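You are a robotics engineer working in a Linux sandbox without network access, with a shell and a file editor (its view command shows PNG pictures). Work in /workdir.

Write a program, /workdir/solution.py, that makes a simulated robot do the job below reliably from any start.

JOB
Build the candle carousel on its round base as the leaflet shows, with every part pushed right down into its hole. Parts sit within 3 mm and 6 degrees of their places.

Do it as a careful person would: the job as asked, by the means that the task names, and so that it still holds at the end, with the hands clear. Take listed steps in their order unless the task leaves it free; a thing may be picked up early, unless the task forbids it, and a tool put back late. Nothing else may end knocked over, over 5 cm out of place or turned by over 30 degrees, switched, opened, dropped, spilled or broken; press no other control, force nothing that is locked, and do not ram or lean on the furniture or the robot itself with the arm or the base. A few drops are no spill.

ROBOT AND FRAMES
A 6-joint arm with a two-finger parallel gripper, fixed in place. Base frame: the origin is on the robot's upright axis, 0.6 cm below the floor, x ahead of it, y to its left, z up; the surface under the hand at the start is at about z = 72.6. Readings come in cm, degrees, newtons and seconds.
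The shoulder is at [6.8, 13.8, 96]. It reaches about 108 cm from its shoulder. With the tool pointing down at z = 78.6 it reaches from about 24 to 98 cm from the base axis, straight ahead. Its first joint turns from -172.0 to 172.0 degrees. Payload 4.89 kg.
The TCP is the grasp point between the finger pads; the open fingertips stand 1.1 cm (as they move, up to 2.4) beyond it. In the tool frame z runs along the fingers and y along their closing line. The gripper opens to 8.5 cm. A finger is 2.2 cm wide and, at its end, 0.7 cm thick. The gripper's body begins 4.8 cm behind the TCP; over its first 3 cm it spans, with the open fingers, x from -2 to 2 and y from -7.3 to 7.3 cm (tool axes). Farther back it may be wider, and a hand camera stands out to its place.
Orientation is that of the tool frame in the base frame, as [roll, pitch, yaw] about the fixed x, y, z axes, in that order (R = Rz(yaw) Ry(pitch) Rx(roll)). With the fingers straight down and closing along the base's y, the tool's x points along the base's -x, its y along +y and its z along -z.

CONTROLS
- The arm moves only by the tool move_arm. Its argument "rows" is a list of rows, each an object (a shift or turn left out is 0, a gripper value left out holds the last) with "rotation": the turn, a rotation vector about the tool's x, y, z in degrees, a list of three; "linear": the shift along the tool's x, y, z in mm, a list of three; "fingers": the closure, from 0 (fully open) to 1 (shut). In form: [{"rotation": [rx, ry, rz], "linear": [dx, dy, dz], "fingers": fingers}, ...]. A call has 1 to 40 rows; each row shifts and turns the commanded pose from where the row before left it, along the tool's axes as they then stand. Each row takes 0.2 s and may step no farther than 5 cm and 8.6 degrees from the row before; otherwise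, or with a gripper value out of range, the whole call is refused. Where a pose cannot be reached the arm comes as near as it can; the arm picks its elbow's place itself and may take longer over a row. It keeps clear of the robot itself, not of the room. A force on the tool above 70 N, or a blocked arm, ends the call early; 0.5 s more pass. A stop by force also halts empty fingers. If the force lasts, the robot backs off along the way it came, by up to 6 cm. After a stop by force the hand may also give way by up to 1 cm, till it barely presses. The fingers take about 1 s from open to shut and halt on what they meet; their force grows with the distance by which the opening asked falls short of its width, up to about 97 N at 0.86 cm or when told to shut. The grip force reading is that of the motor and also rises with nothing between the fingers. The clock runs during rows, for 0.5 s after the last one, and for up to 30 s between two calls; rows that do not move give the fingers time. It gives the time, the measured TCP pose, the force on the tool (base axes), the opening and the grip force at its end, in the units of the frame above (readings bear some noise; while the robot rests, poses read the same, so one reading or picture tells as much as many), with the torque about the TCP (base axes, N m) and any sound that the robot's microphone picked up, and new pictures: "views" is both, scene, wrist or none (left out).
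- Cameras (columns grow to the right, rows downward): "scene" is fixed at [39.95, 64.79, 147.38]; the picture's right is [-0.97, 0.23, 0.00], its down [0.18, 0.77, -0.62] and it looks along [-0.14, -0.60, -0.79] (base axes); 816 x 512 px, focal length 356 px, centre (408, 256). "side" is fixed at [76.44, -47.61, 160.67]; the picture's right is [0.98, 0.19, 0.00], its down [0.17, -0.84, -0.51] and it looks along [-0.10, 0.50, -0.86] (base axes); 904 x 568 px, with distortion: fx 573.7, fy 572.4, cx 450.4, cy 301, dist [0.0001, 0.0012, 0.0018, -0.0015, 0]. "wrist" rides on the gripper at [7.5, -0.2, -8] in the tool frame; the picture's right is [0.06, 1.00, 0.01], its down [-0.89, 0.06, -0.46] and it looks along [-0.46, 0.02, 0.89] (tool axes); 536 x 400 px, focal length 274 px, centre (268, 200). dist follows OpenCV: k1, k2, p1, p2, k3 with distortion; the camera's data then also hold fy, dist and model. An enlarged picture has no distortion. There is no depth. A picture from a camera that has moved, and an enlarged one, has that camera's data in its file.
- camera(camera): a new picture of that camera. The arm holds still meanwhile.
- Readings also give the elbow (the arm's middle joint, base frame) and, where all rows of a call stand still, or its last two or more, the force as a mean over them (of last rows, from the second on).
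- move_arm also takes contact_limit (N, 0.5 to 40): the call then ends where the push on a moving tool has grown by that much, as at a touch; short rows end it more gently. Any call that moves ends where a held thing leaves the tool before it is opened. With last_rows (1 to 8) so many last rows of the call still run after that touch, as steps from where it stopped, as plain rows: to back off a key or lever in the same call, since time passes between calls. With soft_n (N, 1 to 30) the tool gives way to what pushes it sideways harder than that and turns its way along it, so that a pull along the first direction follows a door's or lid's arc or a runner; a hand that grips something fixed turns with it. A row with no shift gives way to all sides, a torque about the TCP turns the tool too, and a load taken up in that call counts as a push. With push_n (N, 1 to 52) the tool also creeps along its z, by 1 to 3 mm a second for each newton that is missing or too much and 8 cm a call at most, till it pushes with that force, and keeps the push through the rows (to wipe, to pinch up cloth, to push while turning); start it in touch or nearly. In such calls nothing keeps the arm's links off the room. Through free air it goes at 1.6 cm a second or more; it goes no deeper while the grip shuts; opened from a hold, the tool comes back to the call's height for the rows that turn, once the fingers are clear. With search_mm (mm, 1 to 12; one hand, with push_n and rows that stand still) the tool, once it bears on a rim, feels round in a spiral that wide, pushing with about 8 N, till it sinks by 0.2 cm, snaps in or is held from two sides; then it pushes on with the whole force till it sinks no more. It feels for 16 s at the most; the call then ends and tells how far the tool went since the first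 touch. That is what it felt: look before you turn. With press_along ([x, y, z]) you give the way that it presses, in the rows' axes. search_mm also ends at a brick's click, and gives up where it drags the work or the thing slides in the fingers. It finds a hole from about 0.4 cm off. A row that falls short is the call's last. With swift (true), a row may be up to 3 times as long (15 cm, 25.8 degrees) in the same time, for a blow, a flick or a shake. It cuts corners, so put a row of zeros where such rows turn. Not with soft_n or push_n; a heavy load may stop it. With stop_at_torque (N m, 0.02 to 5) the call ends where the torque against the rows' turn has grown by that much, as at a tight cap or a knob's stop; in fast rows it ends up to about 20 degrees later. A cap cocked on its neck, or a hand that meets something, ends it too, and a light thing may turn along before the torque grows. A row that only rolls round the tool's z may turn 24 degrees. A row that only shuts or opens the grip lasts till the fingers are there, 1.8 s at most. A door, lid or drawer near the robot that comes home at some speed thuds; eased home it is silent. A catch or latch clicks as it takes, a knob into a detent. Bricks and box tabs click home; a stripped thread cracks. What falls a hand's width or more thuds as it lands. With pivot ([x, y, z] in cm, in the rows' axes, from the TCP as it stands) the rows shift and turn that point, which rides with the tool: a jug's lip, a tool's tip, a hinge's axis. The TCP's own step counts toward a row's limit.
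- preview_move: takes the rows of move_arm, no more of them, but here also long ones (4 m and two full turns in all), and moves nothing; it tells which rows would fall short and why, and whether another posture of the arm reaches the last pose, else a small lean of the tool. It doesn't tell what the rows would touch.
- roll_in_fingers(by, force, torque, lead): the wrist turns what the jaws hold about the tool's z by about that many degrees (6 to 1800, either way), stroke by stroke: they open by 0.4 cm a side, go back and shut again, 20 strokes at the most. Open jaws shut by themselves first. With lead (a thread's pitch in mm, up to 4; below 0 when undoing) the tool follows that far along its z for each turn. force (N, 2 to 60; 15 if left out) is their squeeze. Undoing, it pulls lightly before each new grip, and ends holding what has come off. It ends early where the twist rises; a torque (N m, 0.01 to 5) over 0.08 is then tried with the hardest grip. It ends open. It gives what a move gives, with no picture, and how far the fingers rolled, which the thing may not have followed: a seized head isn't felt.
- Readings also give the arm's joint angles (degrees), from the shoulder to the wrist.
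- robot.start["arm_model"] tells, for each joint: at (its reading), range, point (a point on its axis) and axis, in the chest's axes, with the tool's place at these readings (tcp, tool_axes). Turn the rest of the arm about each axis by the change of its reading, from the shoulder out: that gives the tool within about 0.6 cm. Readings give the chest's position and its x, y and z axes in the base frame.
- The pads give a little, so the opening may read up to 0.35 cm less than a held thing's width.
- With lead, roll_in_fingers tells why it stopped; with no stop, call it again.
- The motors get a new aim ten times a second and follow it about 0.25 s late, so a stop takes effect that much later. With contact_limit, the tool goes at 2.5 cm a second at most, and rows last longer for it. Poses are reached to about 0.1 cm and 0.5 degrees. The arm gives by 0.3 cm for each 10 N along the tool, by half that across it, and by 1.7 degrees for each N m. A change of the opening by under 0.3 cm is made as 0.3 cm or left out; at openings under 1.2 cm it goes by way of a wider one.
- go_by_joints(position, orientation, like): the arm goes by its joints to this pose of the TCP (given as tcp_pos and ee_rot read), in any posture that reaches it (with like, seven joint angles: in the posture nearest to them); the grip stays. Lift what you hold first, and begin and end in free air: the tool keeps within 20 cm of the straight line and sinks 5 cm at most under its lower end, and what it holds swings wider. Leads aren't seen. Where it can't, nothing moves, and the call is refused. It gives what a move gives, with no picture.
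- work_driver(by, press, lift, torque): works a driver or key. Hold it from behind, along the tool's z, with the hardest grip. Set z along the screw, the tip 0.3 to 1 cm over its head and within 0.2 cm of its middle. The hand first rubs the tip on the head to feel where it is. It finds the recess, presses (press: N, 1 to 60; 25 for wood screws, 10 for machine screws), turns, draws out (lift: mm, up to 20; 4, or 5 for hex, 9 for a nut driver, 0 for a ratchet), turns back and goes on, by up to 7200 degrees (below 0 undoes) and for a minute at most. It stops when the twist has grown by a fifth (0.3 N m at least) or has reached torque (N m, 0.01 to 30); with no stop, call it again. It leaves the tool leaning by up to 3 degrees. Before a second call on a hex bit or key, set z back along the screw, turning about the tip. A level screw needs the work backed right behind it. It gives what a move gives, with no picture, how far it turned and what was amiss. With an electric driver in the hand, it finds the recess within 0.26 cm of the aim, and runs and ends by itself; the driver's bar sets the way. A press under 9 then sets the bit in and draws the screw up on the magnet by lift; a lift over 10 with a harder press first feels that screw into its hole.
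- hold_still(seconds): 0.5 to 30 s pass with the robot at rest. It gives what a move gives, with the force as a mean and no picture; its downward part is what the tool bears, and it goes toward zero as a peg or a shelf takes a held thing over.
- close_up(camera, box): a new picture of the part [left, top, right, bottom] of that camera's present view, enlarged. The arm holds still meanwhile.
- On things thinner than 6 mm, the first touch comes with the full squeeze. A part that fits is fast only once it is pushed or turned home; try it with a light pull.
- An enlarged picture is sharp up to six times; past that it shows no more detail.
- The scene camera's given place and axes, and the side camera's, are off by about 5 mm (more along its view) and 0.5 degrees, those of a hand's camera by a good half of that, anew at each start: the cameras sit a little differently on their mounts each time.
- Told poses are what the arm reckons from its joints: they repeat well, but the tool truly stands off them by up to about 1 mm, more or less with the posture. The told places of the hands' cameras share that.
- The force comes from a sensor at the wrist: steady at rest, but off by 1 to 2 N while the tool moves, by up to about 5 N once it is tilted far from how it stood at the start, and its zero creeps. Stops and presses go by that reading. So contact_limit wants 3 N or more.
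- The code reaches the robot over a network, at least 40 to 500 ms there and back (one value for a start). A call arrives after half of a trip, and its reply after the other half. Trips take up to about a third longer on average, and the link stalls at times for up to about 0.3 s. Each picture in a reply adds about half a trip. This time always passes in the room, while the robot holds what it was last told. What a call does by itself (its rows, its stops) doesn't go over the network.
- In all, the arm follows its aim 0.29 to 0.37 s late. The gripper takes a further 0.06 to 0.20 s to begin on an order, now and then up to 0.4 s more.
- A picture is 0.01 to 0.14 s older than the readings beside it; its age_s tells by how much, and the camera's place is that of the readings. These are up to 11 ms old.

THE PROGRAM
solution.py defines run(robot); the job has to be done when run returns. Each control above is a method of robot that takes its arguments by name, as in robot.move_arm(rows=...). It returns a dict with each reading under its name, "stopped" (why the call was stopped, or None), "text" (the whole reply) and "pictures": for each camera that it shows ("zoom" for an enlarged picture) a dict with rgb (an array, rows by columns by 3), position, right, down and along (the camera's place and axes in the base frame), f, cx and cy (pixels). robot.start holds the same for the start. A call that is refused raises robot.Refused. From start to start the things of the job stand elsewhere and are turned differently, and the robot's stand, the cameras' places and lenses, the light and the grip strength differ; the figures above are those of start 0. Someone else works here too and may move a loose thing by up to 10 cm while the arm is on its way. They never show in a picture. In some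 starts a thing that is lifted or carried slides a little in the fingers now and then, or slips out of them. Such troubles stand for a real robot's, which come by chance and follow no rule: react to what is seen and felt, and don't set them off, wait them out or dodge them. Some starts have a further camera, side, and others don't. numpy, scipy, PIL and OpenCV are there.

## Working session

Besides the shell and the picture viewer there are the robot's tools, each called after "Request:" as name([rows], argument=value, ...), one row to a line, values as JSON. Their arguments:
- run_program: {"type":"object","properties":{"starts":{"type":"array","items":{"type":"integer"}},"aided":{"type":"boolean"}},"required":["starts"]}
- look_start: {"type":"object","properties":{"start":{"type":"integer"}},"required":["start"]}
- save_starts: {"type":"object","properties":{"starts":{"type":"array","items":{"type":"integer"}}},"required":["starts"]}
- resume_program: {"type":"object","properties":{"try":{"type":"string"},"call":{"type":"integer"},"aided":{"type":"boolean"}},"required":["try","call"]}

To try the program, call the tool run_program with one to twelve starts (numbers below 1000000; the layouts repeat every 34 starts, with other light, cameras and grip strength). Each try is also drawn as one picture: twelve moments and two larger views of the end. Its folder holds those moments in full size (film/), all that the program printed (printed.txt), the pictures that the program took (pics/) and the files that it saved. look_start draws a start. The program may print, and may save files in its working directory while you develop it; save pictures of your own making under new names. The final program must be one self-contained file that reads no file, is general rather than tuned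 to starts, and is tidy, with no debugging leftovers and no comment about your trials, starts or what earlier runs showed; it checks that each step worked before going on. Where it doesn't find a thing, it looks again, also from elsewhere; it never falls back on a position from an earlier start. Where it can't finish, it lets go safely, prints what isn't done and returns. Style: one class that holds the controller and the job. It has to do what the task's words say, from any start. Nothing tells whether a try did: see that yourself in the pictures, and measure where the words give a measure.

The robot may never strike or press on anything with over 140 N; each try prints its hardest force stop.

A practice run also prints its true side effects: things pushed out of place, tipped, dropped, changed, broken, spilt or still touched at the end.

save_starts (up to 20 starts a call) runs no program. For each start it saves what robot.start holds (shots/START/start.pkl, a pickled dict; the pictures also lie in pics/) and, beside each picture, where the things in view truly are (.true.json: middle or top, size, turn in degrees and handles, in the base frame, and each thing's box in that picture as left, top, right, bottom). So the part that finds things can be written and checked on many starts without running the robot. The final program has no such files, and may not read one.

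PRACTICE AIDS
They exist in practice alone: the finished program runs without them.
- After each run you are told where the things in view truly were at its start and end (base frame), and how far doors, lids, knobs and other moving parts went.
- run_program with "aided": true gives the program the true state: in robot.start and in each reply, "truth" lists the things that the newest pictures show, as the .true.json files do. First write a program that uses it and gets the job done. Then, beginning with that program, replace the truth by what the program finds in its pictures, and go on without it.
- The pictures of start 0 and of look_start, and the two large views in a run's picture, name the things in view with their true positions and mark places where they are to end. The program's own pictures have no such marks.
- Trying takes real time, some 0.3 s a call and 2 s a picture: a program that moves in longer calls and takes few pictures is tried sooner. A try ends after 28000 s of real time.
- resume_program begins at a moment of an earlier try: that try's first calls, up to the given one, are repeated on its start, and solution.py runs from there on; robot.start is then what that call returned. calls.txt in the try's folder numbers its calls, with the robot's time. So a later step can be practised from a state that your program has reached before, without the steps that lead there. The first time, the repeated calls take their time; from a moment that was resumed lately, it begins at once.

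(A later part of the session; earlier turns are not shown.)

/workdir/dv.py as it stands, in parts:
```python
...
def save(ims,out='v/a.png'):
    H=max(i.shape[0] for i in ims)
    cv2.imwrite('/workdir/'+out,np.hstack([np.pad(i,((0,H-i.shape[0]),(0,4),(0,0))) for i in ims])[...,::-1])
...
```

```bash
cd /workdir; cat src/b_things.py; cat src/m_controller.py
```

```text
# ---------------------------------------------------------------- the things of the job, at their nominal size

COLOURS = ("dark", "blue", "wood", "brown", "red", "green", "white", "brass", "steel", "pale")
ORDER = {"turntable": 1, "tree": 3, "pillar": 4, "cross": 1, "candle": 4, "hub": 1, "vane": 6}
TABLE, BASE_TOP, BOSS_TOP, CUP_TOP, DISC_TOP, SHAFT_TOP, HUB_TOP = -0.87, 1.6, 2.25, 3.33, 2.08, 20.0, 2.65
PILLAR_HOLES, CUPS, TREE_HOLES = ring(6.8, 4, 45, BASE_TOP), ring(9, 4, 0, CUP_TOP), ring(3.2, 3, 0, DISC_TOP)
RACK_HOLES = np.array(list(product((5.22, 11.5), (-26.15, -31.7), [1.6])))
SLOTS = turn(Z, np.arange(6) * 60) @ shift([1.55, 0, HUB_TOP])
# For each part: what holds it and where, how deep it goes in, the depth that shows it has entered, and the push (N).
SEATS = {kind: Record(holder=holder, at=at, depth=depth, entered=entered, push=push) for
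         kind, holder, at, depth, entered, push in [
             ("turntable", "base", shift([(BOSS_TOP - 1.32) * Z]) @ turn(Z, 60), 1.32, 0.6, 12),
             ("tree", "turntable", shift(TREE_HOLES - 0.7 * Z), 0.7, 0.42, 8),
             ("pillar", "base", shift(PILLAR_HOLES - 1.3 * Z), 1.3, 0.6, 16),
             ("cross", "base", shift([14.57 * Z]) @ turn(Z, 45), 6.36, 0.22, 24),
             ("candle", "base", shift(CUPS - 1.56 * Z), 1.56, 0.6, 16),
             ("hub", "turntable", shift([18.23 * Z]) @ turn(Z, 30), 1.77, 0.7, 14),
             ("vane", "hub", SLOTS, 1.3, 0.7, 7)]}
BLADE, LEAFLET_LEAN = shift(0.6 * Z) @ turn(X, 30), turn(Y, 28)
TABLE_TOP = np.array(list(product(np.linspace(-23, 42, 20), np.linspace(-37, 64, 28), [TABLE])))


@lru_cache(None)
def model(kind):
    if kind in ("kit", "tray", "base"):
        tray = [box("blue", -21, 17, -36.45, 36.45, TABLE, 0),
                box("red", -21, 17, 34.75, 35.9, 0, 1.58), box("red", -21, 17, -35.9, -34.75, 0, 1.58),
                box("wood", -18.1, -15.35, -6.25, 9.25, 0, 1.0), box("wood", -17.2, -8.2, 14.7, 17.7, 0, 1.4),
                box("wood", 4.3, 13.3, 14.7, 17.7, 0, 1.4), box("wood", -18.4, 14.5, 21.57, 23.95, 0, 2.2),
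                box("wood", 3.4, 13.27, -33.45, -24.4, 0, 1.6), box("wood", 8.3, 12.7, -19.55, -15.2, 0, 1.6)]
        cup = [(1.1, BASE_TOP), (1.7, 1.83), (1.04, 1.86), (1.04, 3.0), (1.12, CUP_TOP)]
        base = [turned("brown", [(10.8, 0), (10.96, 0.15), (10.96, 1.45), (10.9, BASE_TOP)]),
                turned("brass", [(1.58, BASE_TOP), (1.5, BOSS_TOP)]),
                *(turned("brass", cup, shift(place)) for place in ring(9, 4))]
        holes = [rim(ring(0.66, 32) + hole) for hole in PILLAR_HOLES] + [rim(ring(0.835, 32) + hole) for hole in CUPS]
        holes.append(rim(ring(0.455, 24, 0, BOSS_TOP)))
        return shape(tray) if kind == "tray" else shape(tray + base if kind == "kit" else base, holes)
    if kind == "unseen":
        return shape([box("dark", -25, 26, -40, 42, 0, 20.5)])
    if kind == "room":
        return shape([box("dark", -28, 60, -44, 90, -6, TABLE), box("dark", -30, 50, -90, -46, -6, 18),
                      box("dark", -30, 7, 49, 90, TABLE, 55), box("dark", -30, 50, 74, 90, TABLE, 55)])
    if kind == "leaflet":
        return shape([box("white", 0, 0.2, -21.1, 21.1, 0, 31.2, LEAFLET_LEAN)])
    if kind == "turntable":
        return shape([turned("red", [(0.5, 8.3), (0.8, 8.68), (0.8, 11.08), (0.5, 11.5)]),
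                      turned("white", [(4.99, 1.32), (4.99, DISC_TOP)]),
                      turned("steel", [(0.1, 0), (0.295, 0.4), (0.295, 19.6), (0.1, SHAFT_TOP)])],
                     [rim(ring(0.395, 24) + hole) for hole in TREE_HOLES])
    if kind == "tree":
        return shape([turned("green", [(1.3, 1.3), (1.3, 2.2), (0.82, 2.7), (1.0, 2.7), (1.0, 3.6), (0.55, 4.1),
                                       (0.7, 4.1), (0.7, 4.73), (0.05, 6.12)]),
                      turned("wood", [(0.2, 0), (0.35, 0.2), (0.35, 0.7)]),
                      turned("brown", [(0.74, 0.7), (0.74, 1.3)])])
    if kind == "pillar":
        return shape([turned("wood", [(0.42, 0), (0.6, 0.3), (0.6, 1.3), (1.12, 1.3), (1.12, 2.1), (0.75, 2.8),
                                      (0.9, 3.4), (0.75, 4), (0.9, 4.7), (0.9, 11.25), (0.74, 12), (0.91, 12.6),
                                      (0.72, 13.2), (0.9, 13.6), (0.9, 14.3), (0.4, 14.3), (0.4, 15.5), (0.13, 16)])])
    if kind == "cross":
        bar = rounded([(-8, -1.09, 0.82), (8, -1.09, 0.82), (8, 1.09, 0.82), (-8, 1.09, 0.82)])
        return shape([slab("red", bar, 0.03, 0.97, turn(Z, yaw)) for yaw in (0, 90)],
                     [rim(ring(0.467, 24) + hole) for hole in ring(6.8, 4, 0, 0.97)] + [rim(ring(0.357, 24, 0, 0.97))])
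    if kind == "candle":
        return shape([turned("red", [(0.6, 0), (0.695, 0.18), (0.69, 2.5), (0.6, 7.31), (0.235, 7.96)]),
                      turned("white", [(0.06, 7.96), (0.06, 8.66)])])
    if kind == "hub":
        mouth = [(-0.418, -0.318, 0), (0.418, -0.318, 0), (0.418, 0.318, 0), (-0.418, 0.318, 0)]
        return shape([turned("brown", [(2.2, 0), (2.36, 0.15), (2.36, HUB_TOP)]),
                      turned("brass", [(0.41, HUB_TOP), (0.59, 3.1), (0.545, 3.42), (0.09, 4.2)])],
                     [rim(put(slot, mouth)) for slot in SLOTS])
    blade = rounded([(3.4, -1.1, 0), (9.8, -2.6, 1.2), (9.8, 2.6, 1.2), (3.4, 1.1, 0)])
    peg = [(-0.3, 0), (-0.3, -1.1), (-0.18, -1.3), (0.18, -1.3), (0.3, -1.1), (0.3, 0)]
    return shape([slab("wood", blade, -0.13, 0.13, BLADE), box("wood", -0.395, 4.2, -0.395, 0.395, 0.015, 1.185),
                  slab("wood", peg, -0.395, 0.395, pose(np.stack([Y, Z, X], 1)))])


def bulk_of(kind):
    """The middle of a part's main body."""
    return model(kind).solids[0].skin.mean(0)


def seats_of(kind, scale):
    return pose(SEATS[kind].at[:, :3, :3], SEATS[kind].at[:, :3, 3] * scale)


def at_rest(kind, holder, seat):
    """The pose of a part in its seat. A vane droops a little."""
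    return holder.pose @ seat @ turn(Y, 4.0 * (kind == "vane"))


def thing_at(kind, at, scale=1.0):
    return Record(kind=kind, shape=resized(model(kind), scale), pose=at, seat=None, proud=0.0, pushes=0)


# ---------------------------------------------------------------- the controller and the job

STILL, LOST_TOUCH = {"linear": [0, 0, 0]}, "left the tool"
SURFACE, FLUSH, PATIENCE = 73.0, 0.2, 27
OVER_PINS = 1.3
FIRST_PUSHES, HARDER_PUSHES = (1, 1.6, 2.4), (1.6, 2.4, 3.2)
ON_TABLE = (3, 3, 3, 0, 0, 6)


class CarouselBuilder:
    """Builds the carousel. A step that doesn't work out raises RuntimeError; the builder then looks round afresh."""

    def __init__(self, robot):
        self.robot = robot
        self.fixed, self.parts = [], []
        self.tray = self.base = self.leaflet = self.held = self.palette = None
        self.mount, self.scale, self.weight = np.eye(4), 1.0, np.zeros(3)
        self.failures = self.idle = 0
        self.unsure = self.ready = False
        self.chance = np.random.default_rng(0)
        self.note(robot.start)
        self.camera = view_of(robot.camera(camera="wrist")["pictures"]["wrist"])
        self.lens = inv(self.tool) @ self.camera.eye

    # ------------------------------------------------------------ moving

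    def note(self, reply):
        """Takes the readings from a reply, and tells why the call was stopped, if it was."""
        self.tool = pose(Rotation.from_euler("xyz", reply["ee_rot"], degrees=True).as_matrix(), reply["tcp_pos"])
        self.gap, self.force = reply["finger_gap"], np.array(reply.get("mean force", reply["ft_force"]), float)
        if self.held:
            self.held.pose = self.tool @ self.held.grip
        return reply.get("stopped")

    def send(self, rows, **options):
        for first in range(0, len(rows), 40):
            stopped = self.note(self.robot.move_arm(rows=rows[first:first + 40], **options))
            if self.held and (self.gap < self.held.pinch - 0.1 or LOST_TOUCH in str(stopped)):
                self.check_hold()
            if stopped:
                return stopped
        return None

    def check_hold(self):
        """Shuts the fingers, in case they have lost the part."""
        self.note(self.robot.move_arm(rows=[{"fingers": 1.0}] + [STILL] * 4))
        self.held.pinch = self.gap
        if self.gap < 0.1:
            part, self.held = self.held, None
            self.forget(part)
            raise RuntimeError(f"the {part.kind} slipped out of the fingers")

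    def forget(self, part):
        self.parts = [other for other in self.parts if other is not part]

    def slide(self, tool, step=1.5, **options):
        """Goes straight to a tool pose, and goes on after a stop that only means that the fingers lost touch."""
        for _ in range(5):
            stopped = self.send(rows_along(self.tool, straight_line(self.tool, tool, step)), **options)
            if LOST_TOUCH not in str(stopped):
                break
        return stopped

    def fingers(self, gap):
        self.send([{"fingers": closure(gap)}])

    def weigh(self):
        """Notes the force that is read with nothing in touch."""
        self.send([STILL] * 2)
        self.weight = self.force

    def others(self, *left_out):
        return [thing for thing in self.fixed + self.parts if all(thing is not one for one in (*left_out, self.held))]

    def load(self):
        return put(self.held.grip, self.held.shape.skin) if self.held else None

    def reachable(self, poses):
        """Whether the robot itself finds the way through these tool poses within its reach."""
        poses = poses[np.unique(np.linspace(0, len(poses) - 1, 38).round().astype(int))]
        return "short" not in self.robot.preview_move(rows=rows_along(self.tool, poses))["text"]

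    def travel(self, tool):
        """Goes to a tool pose by a clear way, and tells whether there was one."""
        step = 3.0 if self.held else 4.5
        for _, stops in zip(range(3), routes(self.others(), self.tool, tool, self.gap, self.load())):
            legs = [joint_line(a, b, step, 7.5) for a, b in zip(stops, stops[1:])]
            if not self.reachable(np.concatenate(legs)):
                continue
            starts = [self.tool] + [leg[-1] for leg in legs]
            rows = [row for start, leg in zip(starts, legs) for row in rows_along(start, leg) + [STILL] * 2]
            stopped = self.send(rows, contact_limit=15) if self.held and self.unsure else self.send(rows)
            if stopped or np.linalg.norm(self.tool[:3, 3] - tool[:3, 3]) > 1.0:
                raise RuntimeError(f"the arm didn't arrive ({stopped})")
            return True
        return False

    # ------------------------------------------------------------ looking

    def picture(self, points=None):
        """A picture of the hand camera, enlarged so that it just holds the points."""
        if points is None:
            shot = self.robot.camera(camera="wrist")["pictures"]["wrist"]
        else:
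            self.camera.eye, size = self.tool @ self.lens @ self.mount, self.camera.size
            pixels = np.clip(project(self.camera, points)[0], 0, size)
            extent = size * np.clip(1.1 * (np.ptp(pixels, axis=0) / size).max() + 0.04, 0.2, 1)
            corner = np.clip((pixels.min(0) + pixels.max(0) - extent) / 2, 0, size - extent)
            shot = self.robot.close_up(camera="wrist", box=np.r_[corner, corner + extent].tolist())["pictures"]["zoom"]
        view = view_of(shot, self.mount, self.tool, self.gap)
        if self.palette is not None:
            view.colours = colours_in(view, self.palette)
        return view

    def look(self, target, radius, side, distance, heading=None, subjects=()):
        """A picture of what lies round the target, from as near to that side and distance as the arm gets."""
        sides = put(swing(Z, side), unit(np.vstack([Z, ring(0.2, 6, 0, 1), ring(0.45, 8, 0, 1), ring(0.8, 8, 20, 1)])))
        sides = sides[sides[:, 2] > 0.15]
        marks = np.vstack([put(thing.pose, thing.shape.skin[:30]) for thing in subjects] + [target + 3 * Z]) + 0.2 * Z
        hidden = 1 - np.mean([in_sight(self.others(*subjects), marks, target + way * distance) for way in sides], 1)
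        which, far, roll = np.array(list(product(range(len(sides)), (0.85, 1, 1.25, 1.6), range(0, 360, 24)))).T
        ways, ray = sides[which.astype(int)], unit(self.lens[:3, :3] @ [0, -0.25, 1])
        eyes = target + ways * distance * far[:, None]
        tools = shift(eyes) @ swing(ray, -ways) @ turn(ray, roll) @ shift(-self.lens[:3, 3])
        joints = joints_for(tools)
        cost = (angle(ways, side) / 12 + 4 * np.abs(np.log(far)) + 6 * hidden[which.astype(int)]
                + np.abs(joints - joints_for(self.tool)).max(1) / 100 + angle(tools[:, :3, 2], -Z) / 60)
        if heading is not None:
            cost += angle(tools[:, :3, 0], heading) / 20
        order = np.flatnonzero(joint_room(joints) > 3)
        order = order[np.argsort(cost[order])][:500]
        for tool in tools[order][clearance(self.others(), tools[order], self.gap, self.load(), 2.5) > 2.4][:30:3]:
            if self.travel(tool):
                return self.picture(target + ring(radius, 4) @ (self.tool @ self.lens)[:3, :3].T)
        return self.picture()

    def on_tray(self, point):
        return put(self.tray.pose, np.asarray(point, float) * self.scale)

    def side(self, azimuth, lean):
        """The direction that leans by so many degrees from the upright, toward that azimuth of the tray."""
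        return (self.tray.pose @ turn(Z, azimuth) @ turn(Y, lean))[:3, 2]

    def set_tray(self, at, kind="kit"):
        """Notes where the tray is. The kit is the tray together with the base."""
        self.tray = thing_at(kind, at, self.scale)
        self.fixed[:2] = self.tray, thing_at("room", at, self.scale)

    def find_tray(self):
        """Finds the tray from the fixed cameras and from high above it, and gives the pictures of it."""
        views = [view_of(shot) for name, shot in self.robot.start["pictures"].items() if name != "wrist"]
        self.slide(shift(max(SURFACE + 40 - self.tool[2, 3], 0) * Z) @ self.tool, 4.0)
        self.fingers(3.0)
        home = self.tool
        for aside in (0, -15, 15, -30):
            self.slide(about(SHOULDER, turn(Z, aside)) @ home, 4.0)
            views.append(self.picture())
            score, at = match_tray(views, SURFACE)
            if score < 0.26 - 0.04 * self.failures:
                continue
            self.set_tray(at)
            leaflets = [thing_at("leaflet", at @ shift([19, y, 0]), 1.1) for y in (-12, 12)]
            self.fixed[2:] = [thing_at("unseen", at), *leaflets]
            close = [self.look(self.on_tray([-3, y, 0]), 26, self.side(180, 12), 46) for y in (-8, 8)]
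            for along, self.scale in product((0, -2.5, 2.5), (0.96, 1.02, 0.92)):
                self.set_tray(at @ shift(along * Y))
                fit(self.tray, close, [], 3.5, ON_TABLE)
                if self.convincing(fit(self.tray, close, [], 1.5, ON_TABLE, calibrate=True), 0.45):
                    self.set_tray(self.tray.pose)
                    return close
        raise RuntimeError("the tray isn't to be found")

    def searching_widely(self):
        return self.failures > 0 and len(self.parts) < sum(ORDER.values())

    def look_round(self):
        """Pictures that show every spot on and round the tray from several sides."""
        stations = [(-12, -24, 200), (-10, -26, 300), (12, -24, 220), (14, -22, 110), (-12, -16, 60), (-14, 0, 330),
                    (-12, 2, 170), (14, -2, 240), (14, 4, 100), (14, 28, 290), (14, 28, 170), (10, 28, 60),
                    (-12, 28, 330), (-12, 26, 110), (-10, 30, 230)]
        if self.searching_widely():
            stations += [(12, 48, 270), (14, 50, 330), (28, 48, 240), (28, 40, 170), (30, 30, 120), (-4, 40, 280),
                         (28, -32, 180), (28, -32, 250)]
        return ([self.look(self.on_tray([8, -27, 7]), 15, self.side(azimuth, 40), 36) for azimuth in (235, 275, 315)]
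                + [self.look(self.on_tray([x, y, 0]), 18, self.side(azimuth + 35 * self.failures, 27), 40)
                   for x, y, azimuth in stations])

    def calibrate(self, views):
        """Fits the hand camera's mount, and the tray's place and size, to the views and to some of the bare base."""
        views = views + [self.look(self.on_tray(BASE_TOP * Z), 10.5, self.side(azimuth, 25), 34, self.side(heading, 90))
                         for azimuth, heading in [(90, 70), (180, 180), (270, 270), (0, 340)]]
        for reach in (1.5, 1.5, 0.8, 0.8, 0.4, 0.2):
            result = fit(self.tray, views, [], reach, ON_TABLE, calibrate=True)
            self.mount, self.scale = self.mount @ result.mount, self.scale * result.growth
            self.set_tray(self.tray.pose)
            for view in views:
                view.eye = view.eye @ result.mount
        if not self.convincing(result, 0.45):
            raise RuntimeError("the tray doesn't look as it should")
        self.steady(views, self.tray)
        return views

    def steady(self, views, thing):
        """Corrects each view by a thing in it, as the camera's told pose is a little off in each posture of the arm."""
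        for view in views:
            seen = thing_at(thing.kind, thing.pose, self.scale)
            result = fit(seen, [view], self.parts, 0.5, (0.07, 0.07, 0.07, 0.2, 0.2, 0.2), centre=view.eye[:3, 3])
            if result.support > 0.33 and result.samples > 80:
                view.eye = thing.pose @ inv(seen.pose) @ view.eye
```

```bash
cd /workdir; awk '{print}' runs/053_start8042/calls.txt | head -3; grep -n "" runs/053_start8042/calls.txt | awk -F: '{print $2 $3}' | sed -n 300,420p | cut -c1-110
```

```text
1 0.2 s camera
2 1.6 s move_arm
3 3.4 s move_arm
300 518.1 s close_up
301 527.1 s move_arm
302 527.3 s preview_move
303 530.9 s move_arm
304 531.1 s close_up
305 534.0 s move_arm
306 535.8 s move_arm
307 538.5 s move_arm
308 540.9 s move_arm
309 541.2 s close_up
310 542.1 s preview_move
311 548.1 s move_arm
312 548.2 s close_up
313 551.1 s move_arm
314 551.3 s close_up
315 552.3 s close_up
316 554.6 s move_arm
317 555.6 s move_arm
318 556.5 s move_arm
319 557.5 s move_arm
320 558.7 s move_arm
321 560.5 s move_arm
322 561.5 s move_arm
323 562.5 s move_arm
324 564.1 s move_arm
325 564.3 s close_up
326 566.1 s move_arm
327 567.5 s move_arm
328 570.2 s move_arm
329 573.6 s move_arm
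330 573.8 s close_up
331 576.7 s move_arm
332 577.0 s close_up
333 578.9 s move_arm
334 579.1 s preview_move
335 581.8 s move_arm
336 584.3 s move_arm
337 585.5 s move_arm
338 587.8 s move_arm
339 589.5 s move_arm
340 591.1 s move_arm
341 593.3 s move_arm
342 595.6 s move_arm
343 598.0 s move_arm
344 600.2 s move_arm
345 602.3 s move_arm
346 603.9 s move_arm
347 607.2 s move_arm
348 610.0 s move_arm
349 614.0 s move_arm
350 614.2 s close_up
351 614.6 s preview_move
352 618.6 s move_arm
353 618.8 s close_up
354 619.1 s preview_move
355 621.1 s move_arm
356 621.3 s close_up
357 621.6 s preview_move
358 623.6 s move_arm
359 623.8 s close_up
360 624.2 s preview_move
361 627.5 s move_arm
362 627.8 s close_up
363 628.2 s preview_move
364 630.8 s move_arm
365 630.9 s close_up
366 631.3 s preview_move
367 633.5 s move_arm
368 633.6 s close_up
369 634.0 s preview_move
370 637.4 s move_arm
371 637.5 s close_up
372 638.0 s preview_move
373 640.1 s move_arm
374 640.3 s close_up
375 640.8 s preview_move
376 643.1 s move_arm
377 643.4 s close_up
378 643.7 s preview_move
379 646.9 s move_arm
380 647.0 s close_up
381 647.5 s preview_move
382 651.0 s move_arm
383 651.2 s close_up
384 651.6 s preview_move
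385 655.2 s move_arm
386 655.5 s close_up
387 655.9 s preview_move
388 658.9 s move_arm
389 659.1 s close_up
390 659.5 s preview_move
391 662.9 s move_arm
392 663.1 s close_up
393 663.5 s preview_move
394 665.9 s move_arm
395 666.1 s close_up
396 666.5 s preview_move
397 668.9 s move_arm
398 669.0 s close_up
399 669.5 s preview_move
400 669.6 s preview_move
401 669.9 s preview_move
402 670.2 s preview_move
403 670.4 s preview_move
404 670.6 s preview_move
405 670.8 s preview_move
406 673.6 s move_arm
407 673.8 s close_up
408 674.2 s preview_move
409 674.4 s preview_move
410 674.7 s preview_move
411 674.9 s preview_move
412 677.8 s move_arm
413 678.0 s close_up
414 678.6 s preview_move
415 682.1 s move_arm
416 682.3 s close_up
417 682.8 s preview_move
418 685.6 s move_arm
419 685.7 s close_up
420 686.2 s preview_move
```

```bash
cd /workdir; cat > sheet.py <<'E'
import sys,glob,os
from PIL import Image, ImageDraw
out,d,*nums=sys.argv[1:]
W=520;H=390;N=3
sheet=Image.new('RGB',(W*N,H*((len(nums)+N-1)//N)))
for i,n in enumerate(nums):
    f=glob.glob(d+'/pics/%03d_*.png'%int(n))[0]
    im=Image.open(f).convert('RGB'); im=im.resize((W,H))
    im=im.point(lambda v:int(255*(v/255)**0.7))
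    ImageDraw.Draw(im).text((3,3),os.path.basename(f),fill=(255,255,0))
    sheet.paste(im,((i%N)*W,(i//N)*H))
sheet.save(out)
E
python3 sheet.py /tmp/s.png runs/053_start8042 304 309 312 314 315 325 330 332 350; cat dev_run.py; cat mk.sh; sed -n 236,252p src/n_job.py
```

```text
# ---- development harness
import pickle, time, os, traceback
DBG = 0
RESUME = DROP = EXP = None
_S = Record(calls=0, n=0, truth=None, t0=time.time(), out=open('log.txt', 'w'), b=None, shots=[])
np.set_printoptions(suppress=True, linewidth=200, precision=2)
def _fmt(v):
    if isinstance(v, np.ndarray): return '[' + ' '.join('%.2f' % x for x in v.ravel()) + ']'
    return '%.2f' % v if isinstance(v, (float, np.floating)) else str(v)
def _th(t): return dict(kind=t.kind, pose=t.pose, scale=t.shape.scale, seat=t.seat)
def LOG(tag, view=None, things=(), **k):
    _S.n += 1
    print(f'{_S.n} c{_S.calls} {tag}', *[f'{a}={_fmt(v)}' for a, v in k.items()], file=_S.out, flush=True)
    if view is not None:
        pickle.dump(dict(tag=tag, shot=view.shot, things=[_th(t) for t in things], all=[_th(t) for t in _S.b.fixed + _S.b.parts], k=k), open(f'ev{_S.n}.pkl', 'wb'))
def SAY(b, tag, names=(), pts=None):
    if names: b.picture(pts)
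    print(tag, f's{len(_S.shots)-1}', b.tool[:3, 3], 'F', b.force, 'gap', b.gap, *[f"{t['centre']} t{t['tilt']} {t['foot_top_z']}" for t in _S.last.get('truth') or [] if any(n in t['name'] for n in names) and np.linalg.norm(np.array(t['centre']) - b.tool[:3, 3]) < 12])
def MARK(b, kind):
    if _S.calls > 1250: b.idle = 99
    print(f'== {kind} {len(b.seated(kind))} call {_S.calls} parts {len(b.parts)} real {time.time()-_S.t0:.0f} cpu {time.process_time():.0f}', file=_S.out, flush=True)
    pickle.dump(dict(fixed=[_th(t) for t in b.fixed], parts=[_th(t) for t in b.parts], mount=b.mount, scale=b.scale, palette=b.palette and vars(b.palette)), open(f'state{_S.calls}.pkl', 'wb'))
def run(robot):
    _S.rng, _S.dropped = np.random.default_rng(int(abs(np.sum(robot.start['tcp_pos'])) * 100) + int(sum(np.sum(p['rgb']) for p in robot.start['pictures'].values()))), []
    class R:
        def __getattr__(s, n):
            f = getattr(robot, n)
            if n in ('start', 'Refused'): return f
            def g(**k):
                _S.calls += 1
                b = _S.b
                if DROP and n == 'move_arm' and b.held and len(k) == 1 and len(k['rows']) > 14 and 'fingers' not in k['rows'][0] and _S.rng.random() < DROP.get(b.held.kind, 0) / (1 + 3 * _S.dropped.count(b.held.kind)):
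                    cut = _S.rng.integers(2, len(k['rows'])); _S.dropped.append(b.held.kind)
                    r = _S.last = f(rows=k['rows'][:cut][:37] + [{'fingers': closure(b.gap + 1.0)}, STILL, {'fingers': 1.0}])
                    r['stopped'] = 'the held thing left the tool'
                    LOG('NOTE', drop=b.held.kind, at=put(inv(b.tray.pose), np.array(r['tcp_pos'])))
                    return r
                r = f(**k); _S.last = r
                if n == 'preview_move':
                    if 'every row' not in r['text']: LOG('PREVIEW', text=r['text'][:200])
                else:
                    extra = {a: v for a, v in r.items() if 'sound' in a or 'hear' in a}
                    if r.get('stopped') and 'contact_limit' not in k or extra: LOG('NOTE', stopped=r.get('stopped'), **extra)
                return r
            return g
    class B(CarouselBuilder):
        def picture(s, points=None):
            v = super().picture(points); p = dict(list(_S.last['pictures'].values())[0]); v.shot = len(_S.shots); _S.shots.append(0)
            p['rgb'] = cv2.imencode('.png', np.asarray(p['rgb'], np.uint8))[1]
            pickle.dump(dict(pic=p, tool=s.tool, gap=s.gap, mount=s.mount, truth=_S.last.get('truth'), call=_S.calls), open(f'shot{v.shot}.pkl', 'wb'))
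            return v
    b = _S.b = B(R())
    if RESUME:
        D = pickle.loads(RESUME)
        def mk(d):
            t = thing_at(d['kind'], d['pose'], d['scale']); t.seat = d['seat']; return t
        b.fixed, b.parts = [mk(d) for d in D['fixed']], [mk(d) for d in D['parts']]
        b.tray, b.mount, b.scale, b.palette = b.fixed[0], D['mount'], D['scale'], Record(**D['palette'])
        if len(b.fixed) < 4: b.fixed.append(thing_at('base', b.tray.pose, b.scale))
        b.leaflet, b.base = b.fixed[2:]
    try:
        EXP(b) if EXP else b.build()
    except Exception:
        print(traceback.format_exc()[-600:]); print(traceback.format_exc(), file=_S.out, flush=True)
    MARK(b, None)
    if _S.last.get('truth'): print('TRUTH', ' '.join(f"{t['name'].split()[-1][:2]}{t['tilt']}" for t in _S.last['truth']), file=_S.out, flush=True)
#!/bin/bash
# mk.sh [state file]
cd /workdir; cat src/[a-y]_*.py dev_run.py > solution.py
if [ -n "$1" ]; then python3 -c "print('RESUME =',repr(open('$1','rb').read()))" >> solution.py; fi
        holder.pose = motion @ holder.pose
        for part in self.seated():
            if SEATS[part.kind].holder == holder.kind:
                self.move_with(part, motion)

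    def aim(self, seat):
        """From pictures taken just over the seat, the tool poses at which the held part enters and is home."""
        part, holder, depth = self.held, self.holder(self.held.kind), SEATS[self.held.kind].depth * self.scale
        aside = {"cross": -3.0 * X, "hub": 3.5 * Y}.get(part.kind, 0 * Y)
        self.settle(shift((depth + 0.8) * Z) @ holder.pose @ seat @ inv(part.grip) @ shift(aside), 0.3)
        view, seen = self.sight(part, holder)
        self.measure_grip(view)
        home = seen.pose @ seat
        entry = shift(depth * Z) @ home
        if part.kind == "cross":
            entry[:2, 3] = put(self.sight(part, self.holder("hub"))[1].pose, SHAFT_TOP * self.scale * Z)[:2]
        tools = np.stack([entry, home]) @ inv(part.grip)Traceback (most recent call last):
  File "/workdir/sheet.py", line 7, in <module>
    f=glob.glob(d+'/pics/%03d_*.png'%int(n))[0]
      ~~~~~~~~~~~~~~~~~~~~~~~~~~~~~~~~~~~~~~^^^
IndexError: list index out of range
```

View /tmp/s.png

```text
The path /tmp/s.png does not exist. Please provide a valid path.
```

```bash
cd /workdir; ls runs/053_start8042/pics | grep png | sort -n | awk -F_ '$1>290 && $1<440' | tr '\n' ' '; cat runs/053_start8042/pics/$(ls runs/053_start8042/pics | grep json | sort -n | sed -n 60p)
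```

```text
291_zoom.png 293_zoom.png 301_zoom.png 306_zoom.png 311_zoom.png 315_zoom.png 317_zoom.png 326_zoom.png 329_zoom.png 332_zoom.png 335_zoom.png 339_zoom.png 343_zoom.png 348_zoom.png 352_zoom.png 354_zoom.png 355_zoom.png 365_zoom.png 370_zoom.png 372_zoom.png 392_zoom.png 395_zoom.png 398_zoom.png 401_zoom.png 404_zoom.png 407_zoom.png 410_zoom.png 413_zoom.png 416_zoom.png 420_zoom.png 423_zoom.png 426_zoom.png 429_zoom.png 432_zoom.png 435_zoom.png 438_zoom.png {"position": [56.92, 24.65, 98.2], "right": [-0.5093, 0.8587, -0.0577], "down": [0.8563, 0.5123, 0.0654], "along": [0.0858, -0.0161, -0.9962], "f": 460.4, "cx": 287.5, "cy": 39.2, "age_s": 0.032}
```

```bash
cd /workdir; python3 sheet.py /tmp/s.png runs/053_start8042 343 348 352 354 355 365 370 372 392
```

```text
(no output)
```

View /tmp/s.png

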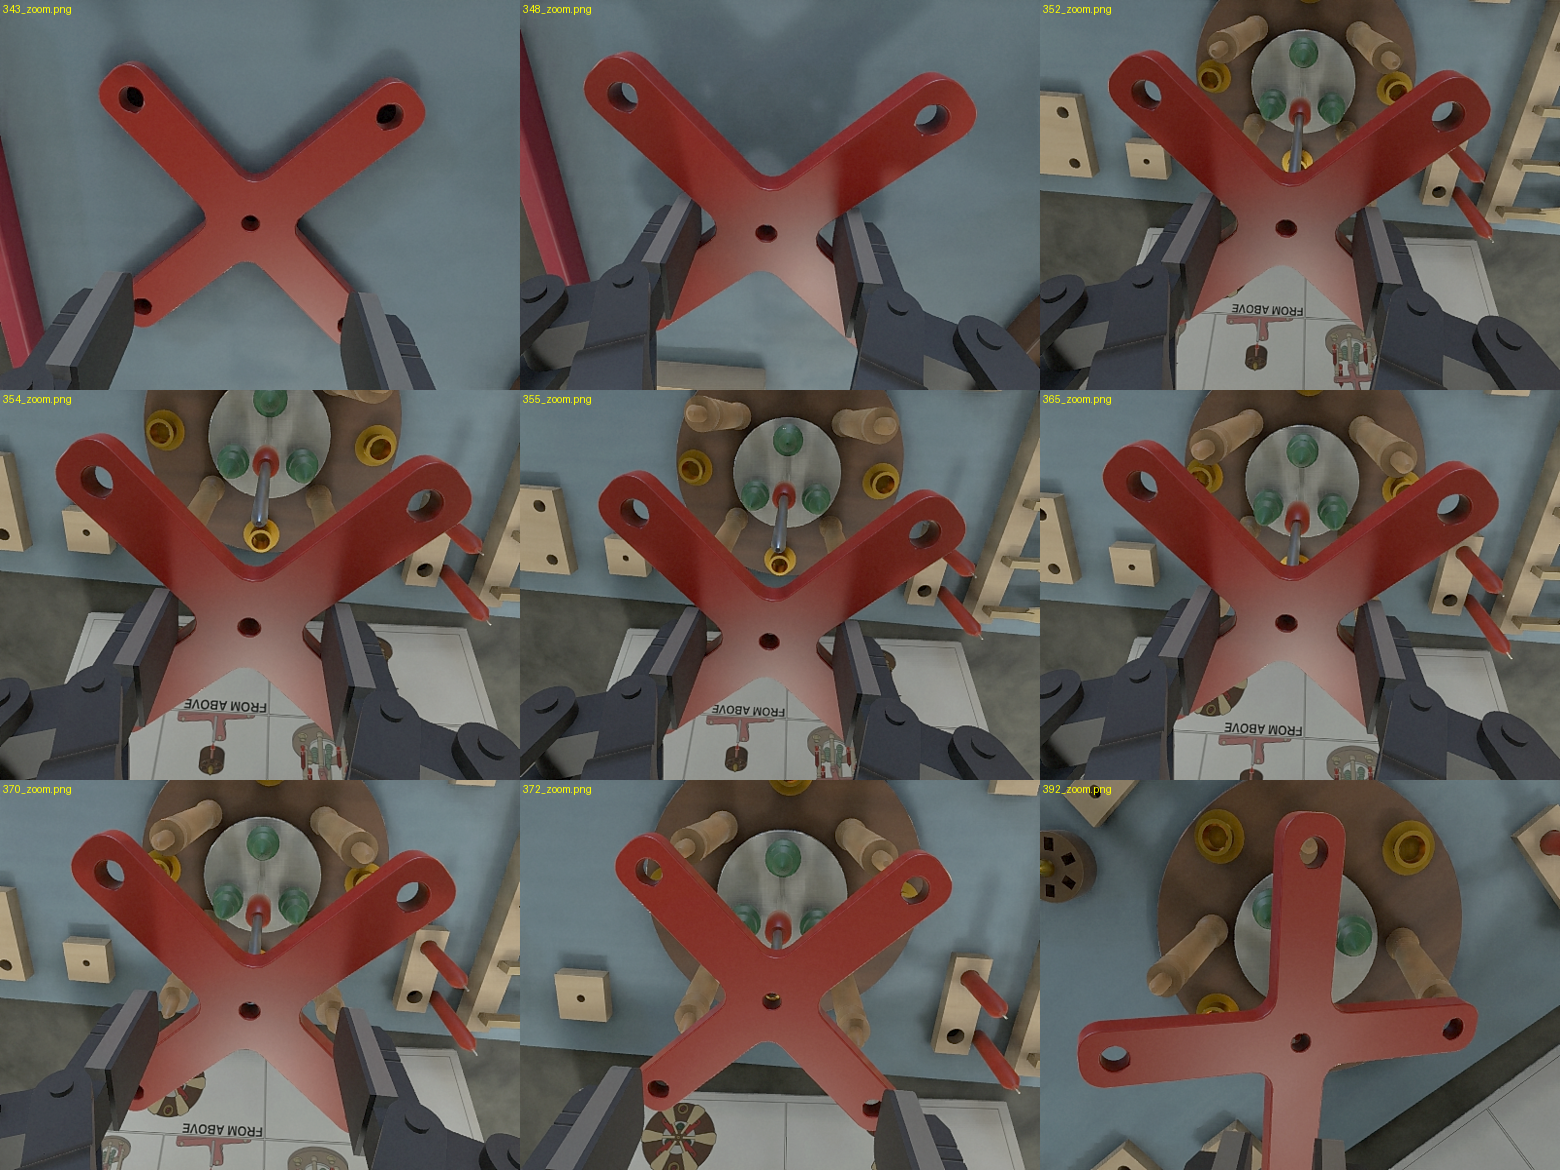

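```bash
cd /workdir; for n in 352 354 365 370 372 392; do echo $n $(cut -c1-40 runs/053_start8042/pics/${n}_zoom.json); done; python3 sheet.py /tmp/s.png runs/053_start8042 $(ls runs/053_start8042/pics | grep png | sort -n | awk -F_ '$1>455 && $1<560 {print $1}' | head -12); ls runs/053_start8033/pics | grep png | sort -n | awk -F_ '$1>330 && $1<700 {print $1}' | tr '\n' ' '
```

```text
352 {"position": [48.46, 21.74, 107.0], "rig
354 {"position": [50.64, 23.69, 105.86], "ri
365 {"position": [48.39, 21.8, 104.69], "rig
370 {"position": [48.37, 21.75, 105.61], "ri
372 {"position": [48.38, 21.79, 111.62], "ri
392 {"position": [46.6, 27.42, 112.63], "rig
347 350 355 360 363 365 380 383 387 390 393 396 399 402 405 408 411 414 417 421 424 427 430 433 436 439 442 445 448 452 471 474 477 480 499 502 505 509 513 518 521 523 524 535 537 539 544 546 561 564 567 570 573 590 593 596 599 616 619 622 625 643 646 649 652 656 661 665 667 677 681 686 689 691 
```

View /tmp/s.png

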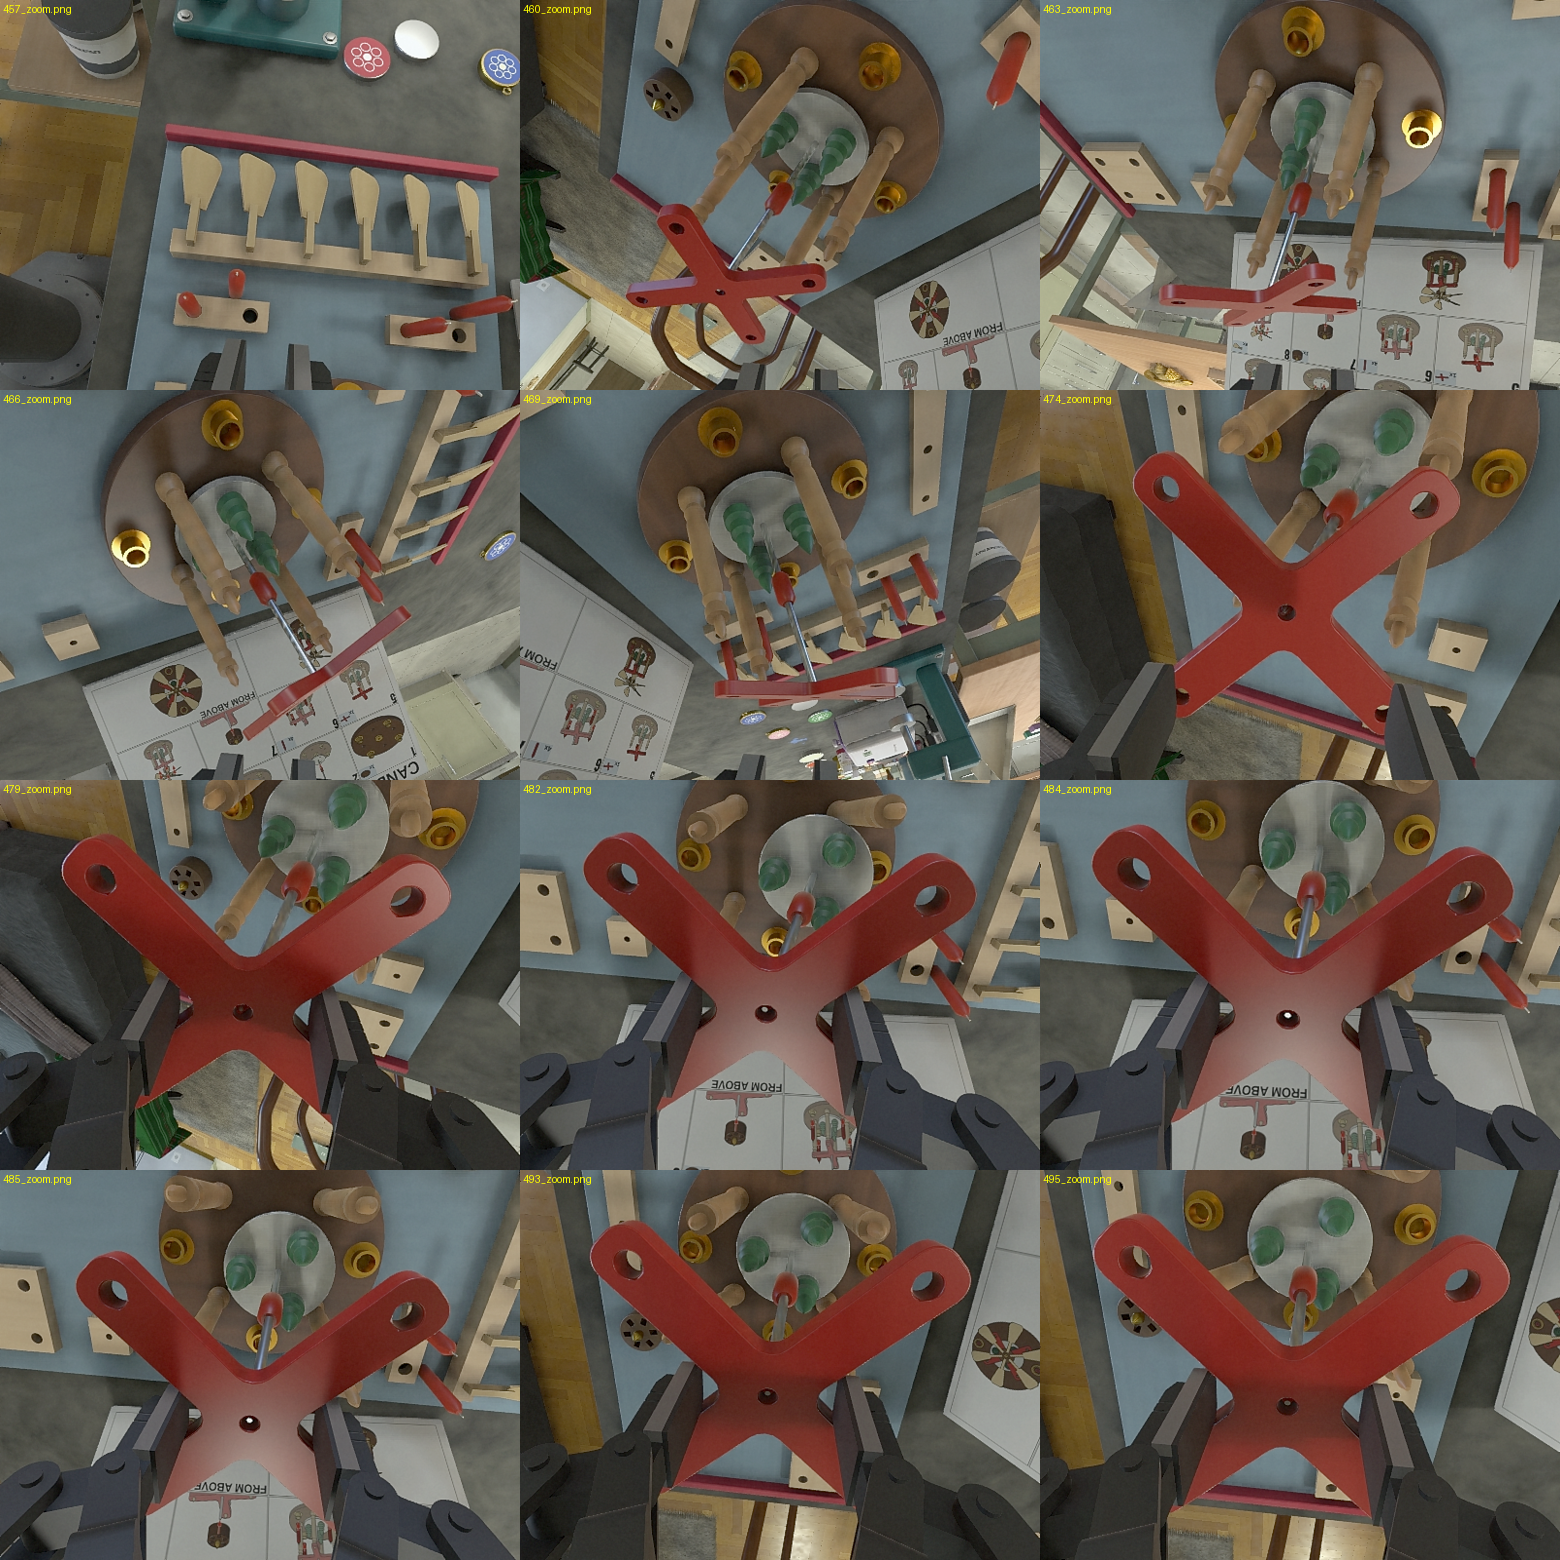

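```bash
cd /workdir; python3 sheet.py /tmp/s.png runs/053_start8033 523 535 537 539 546 561 564 570 590 596 643 649
```

```text
(no output)
```

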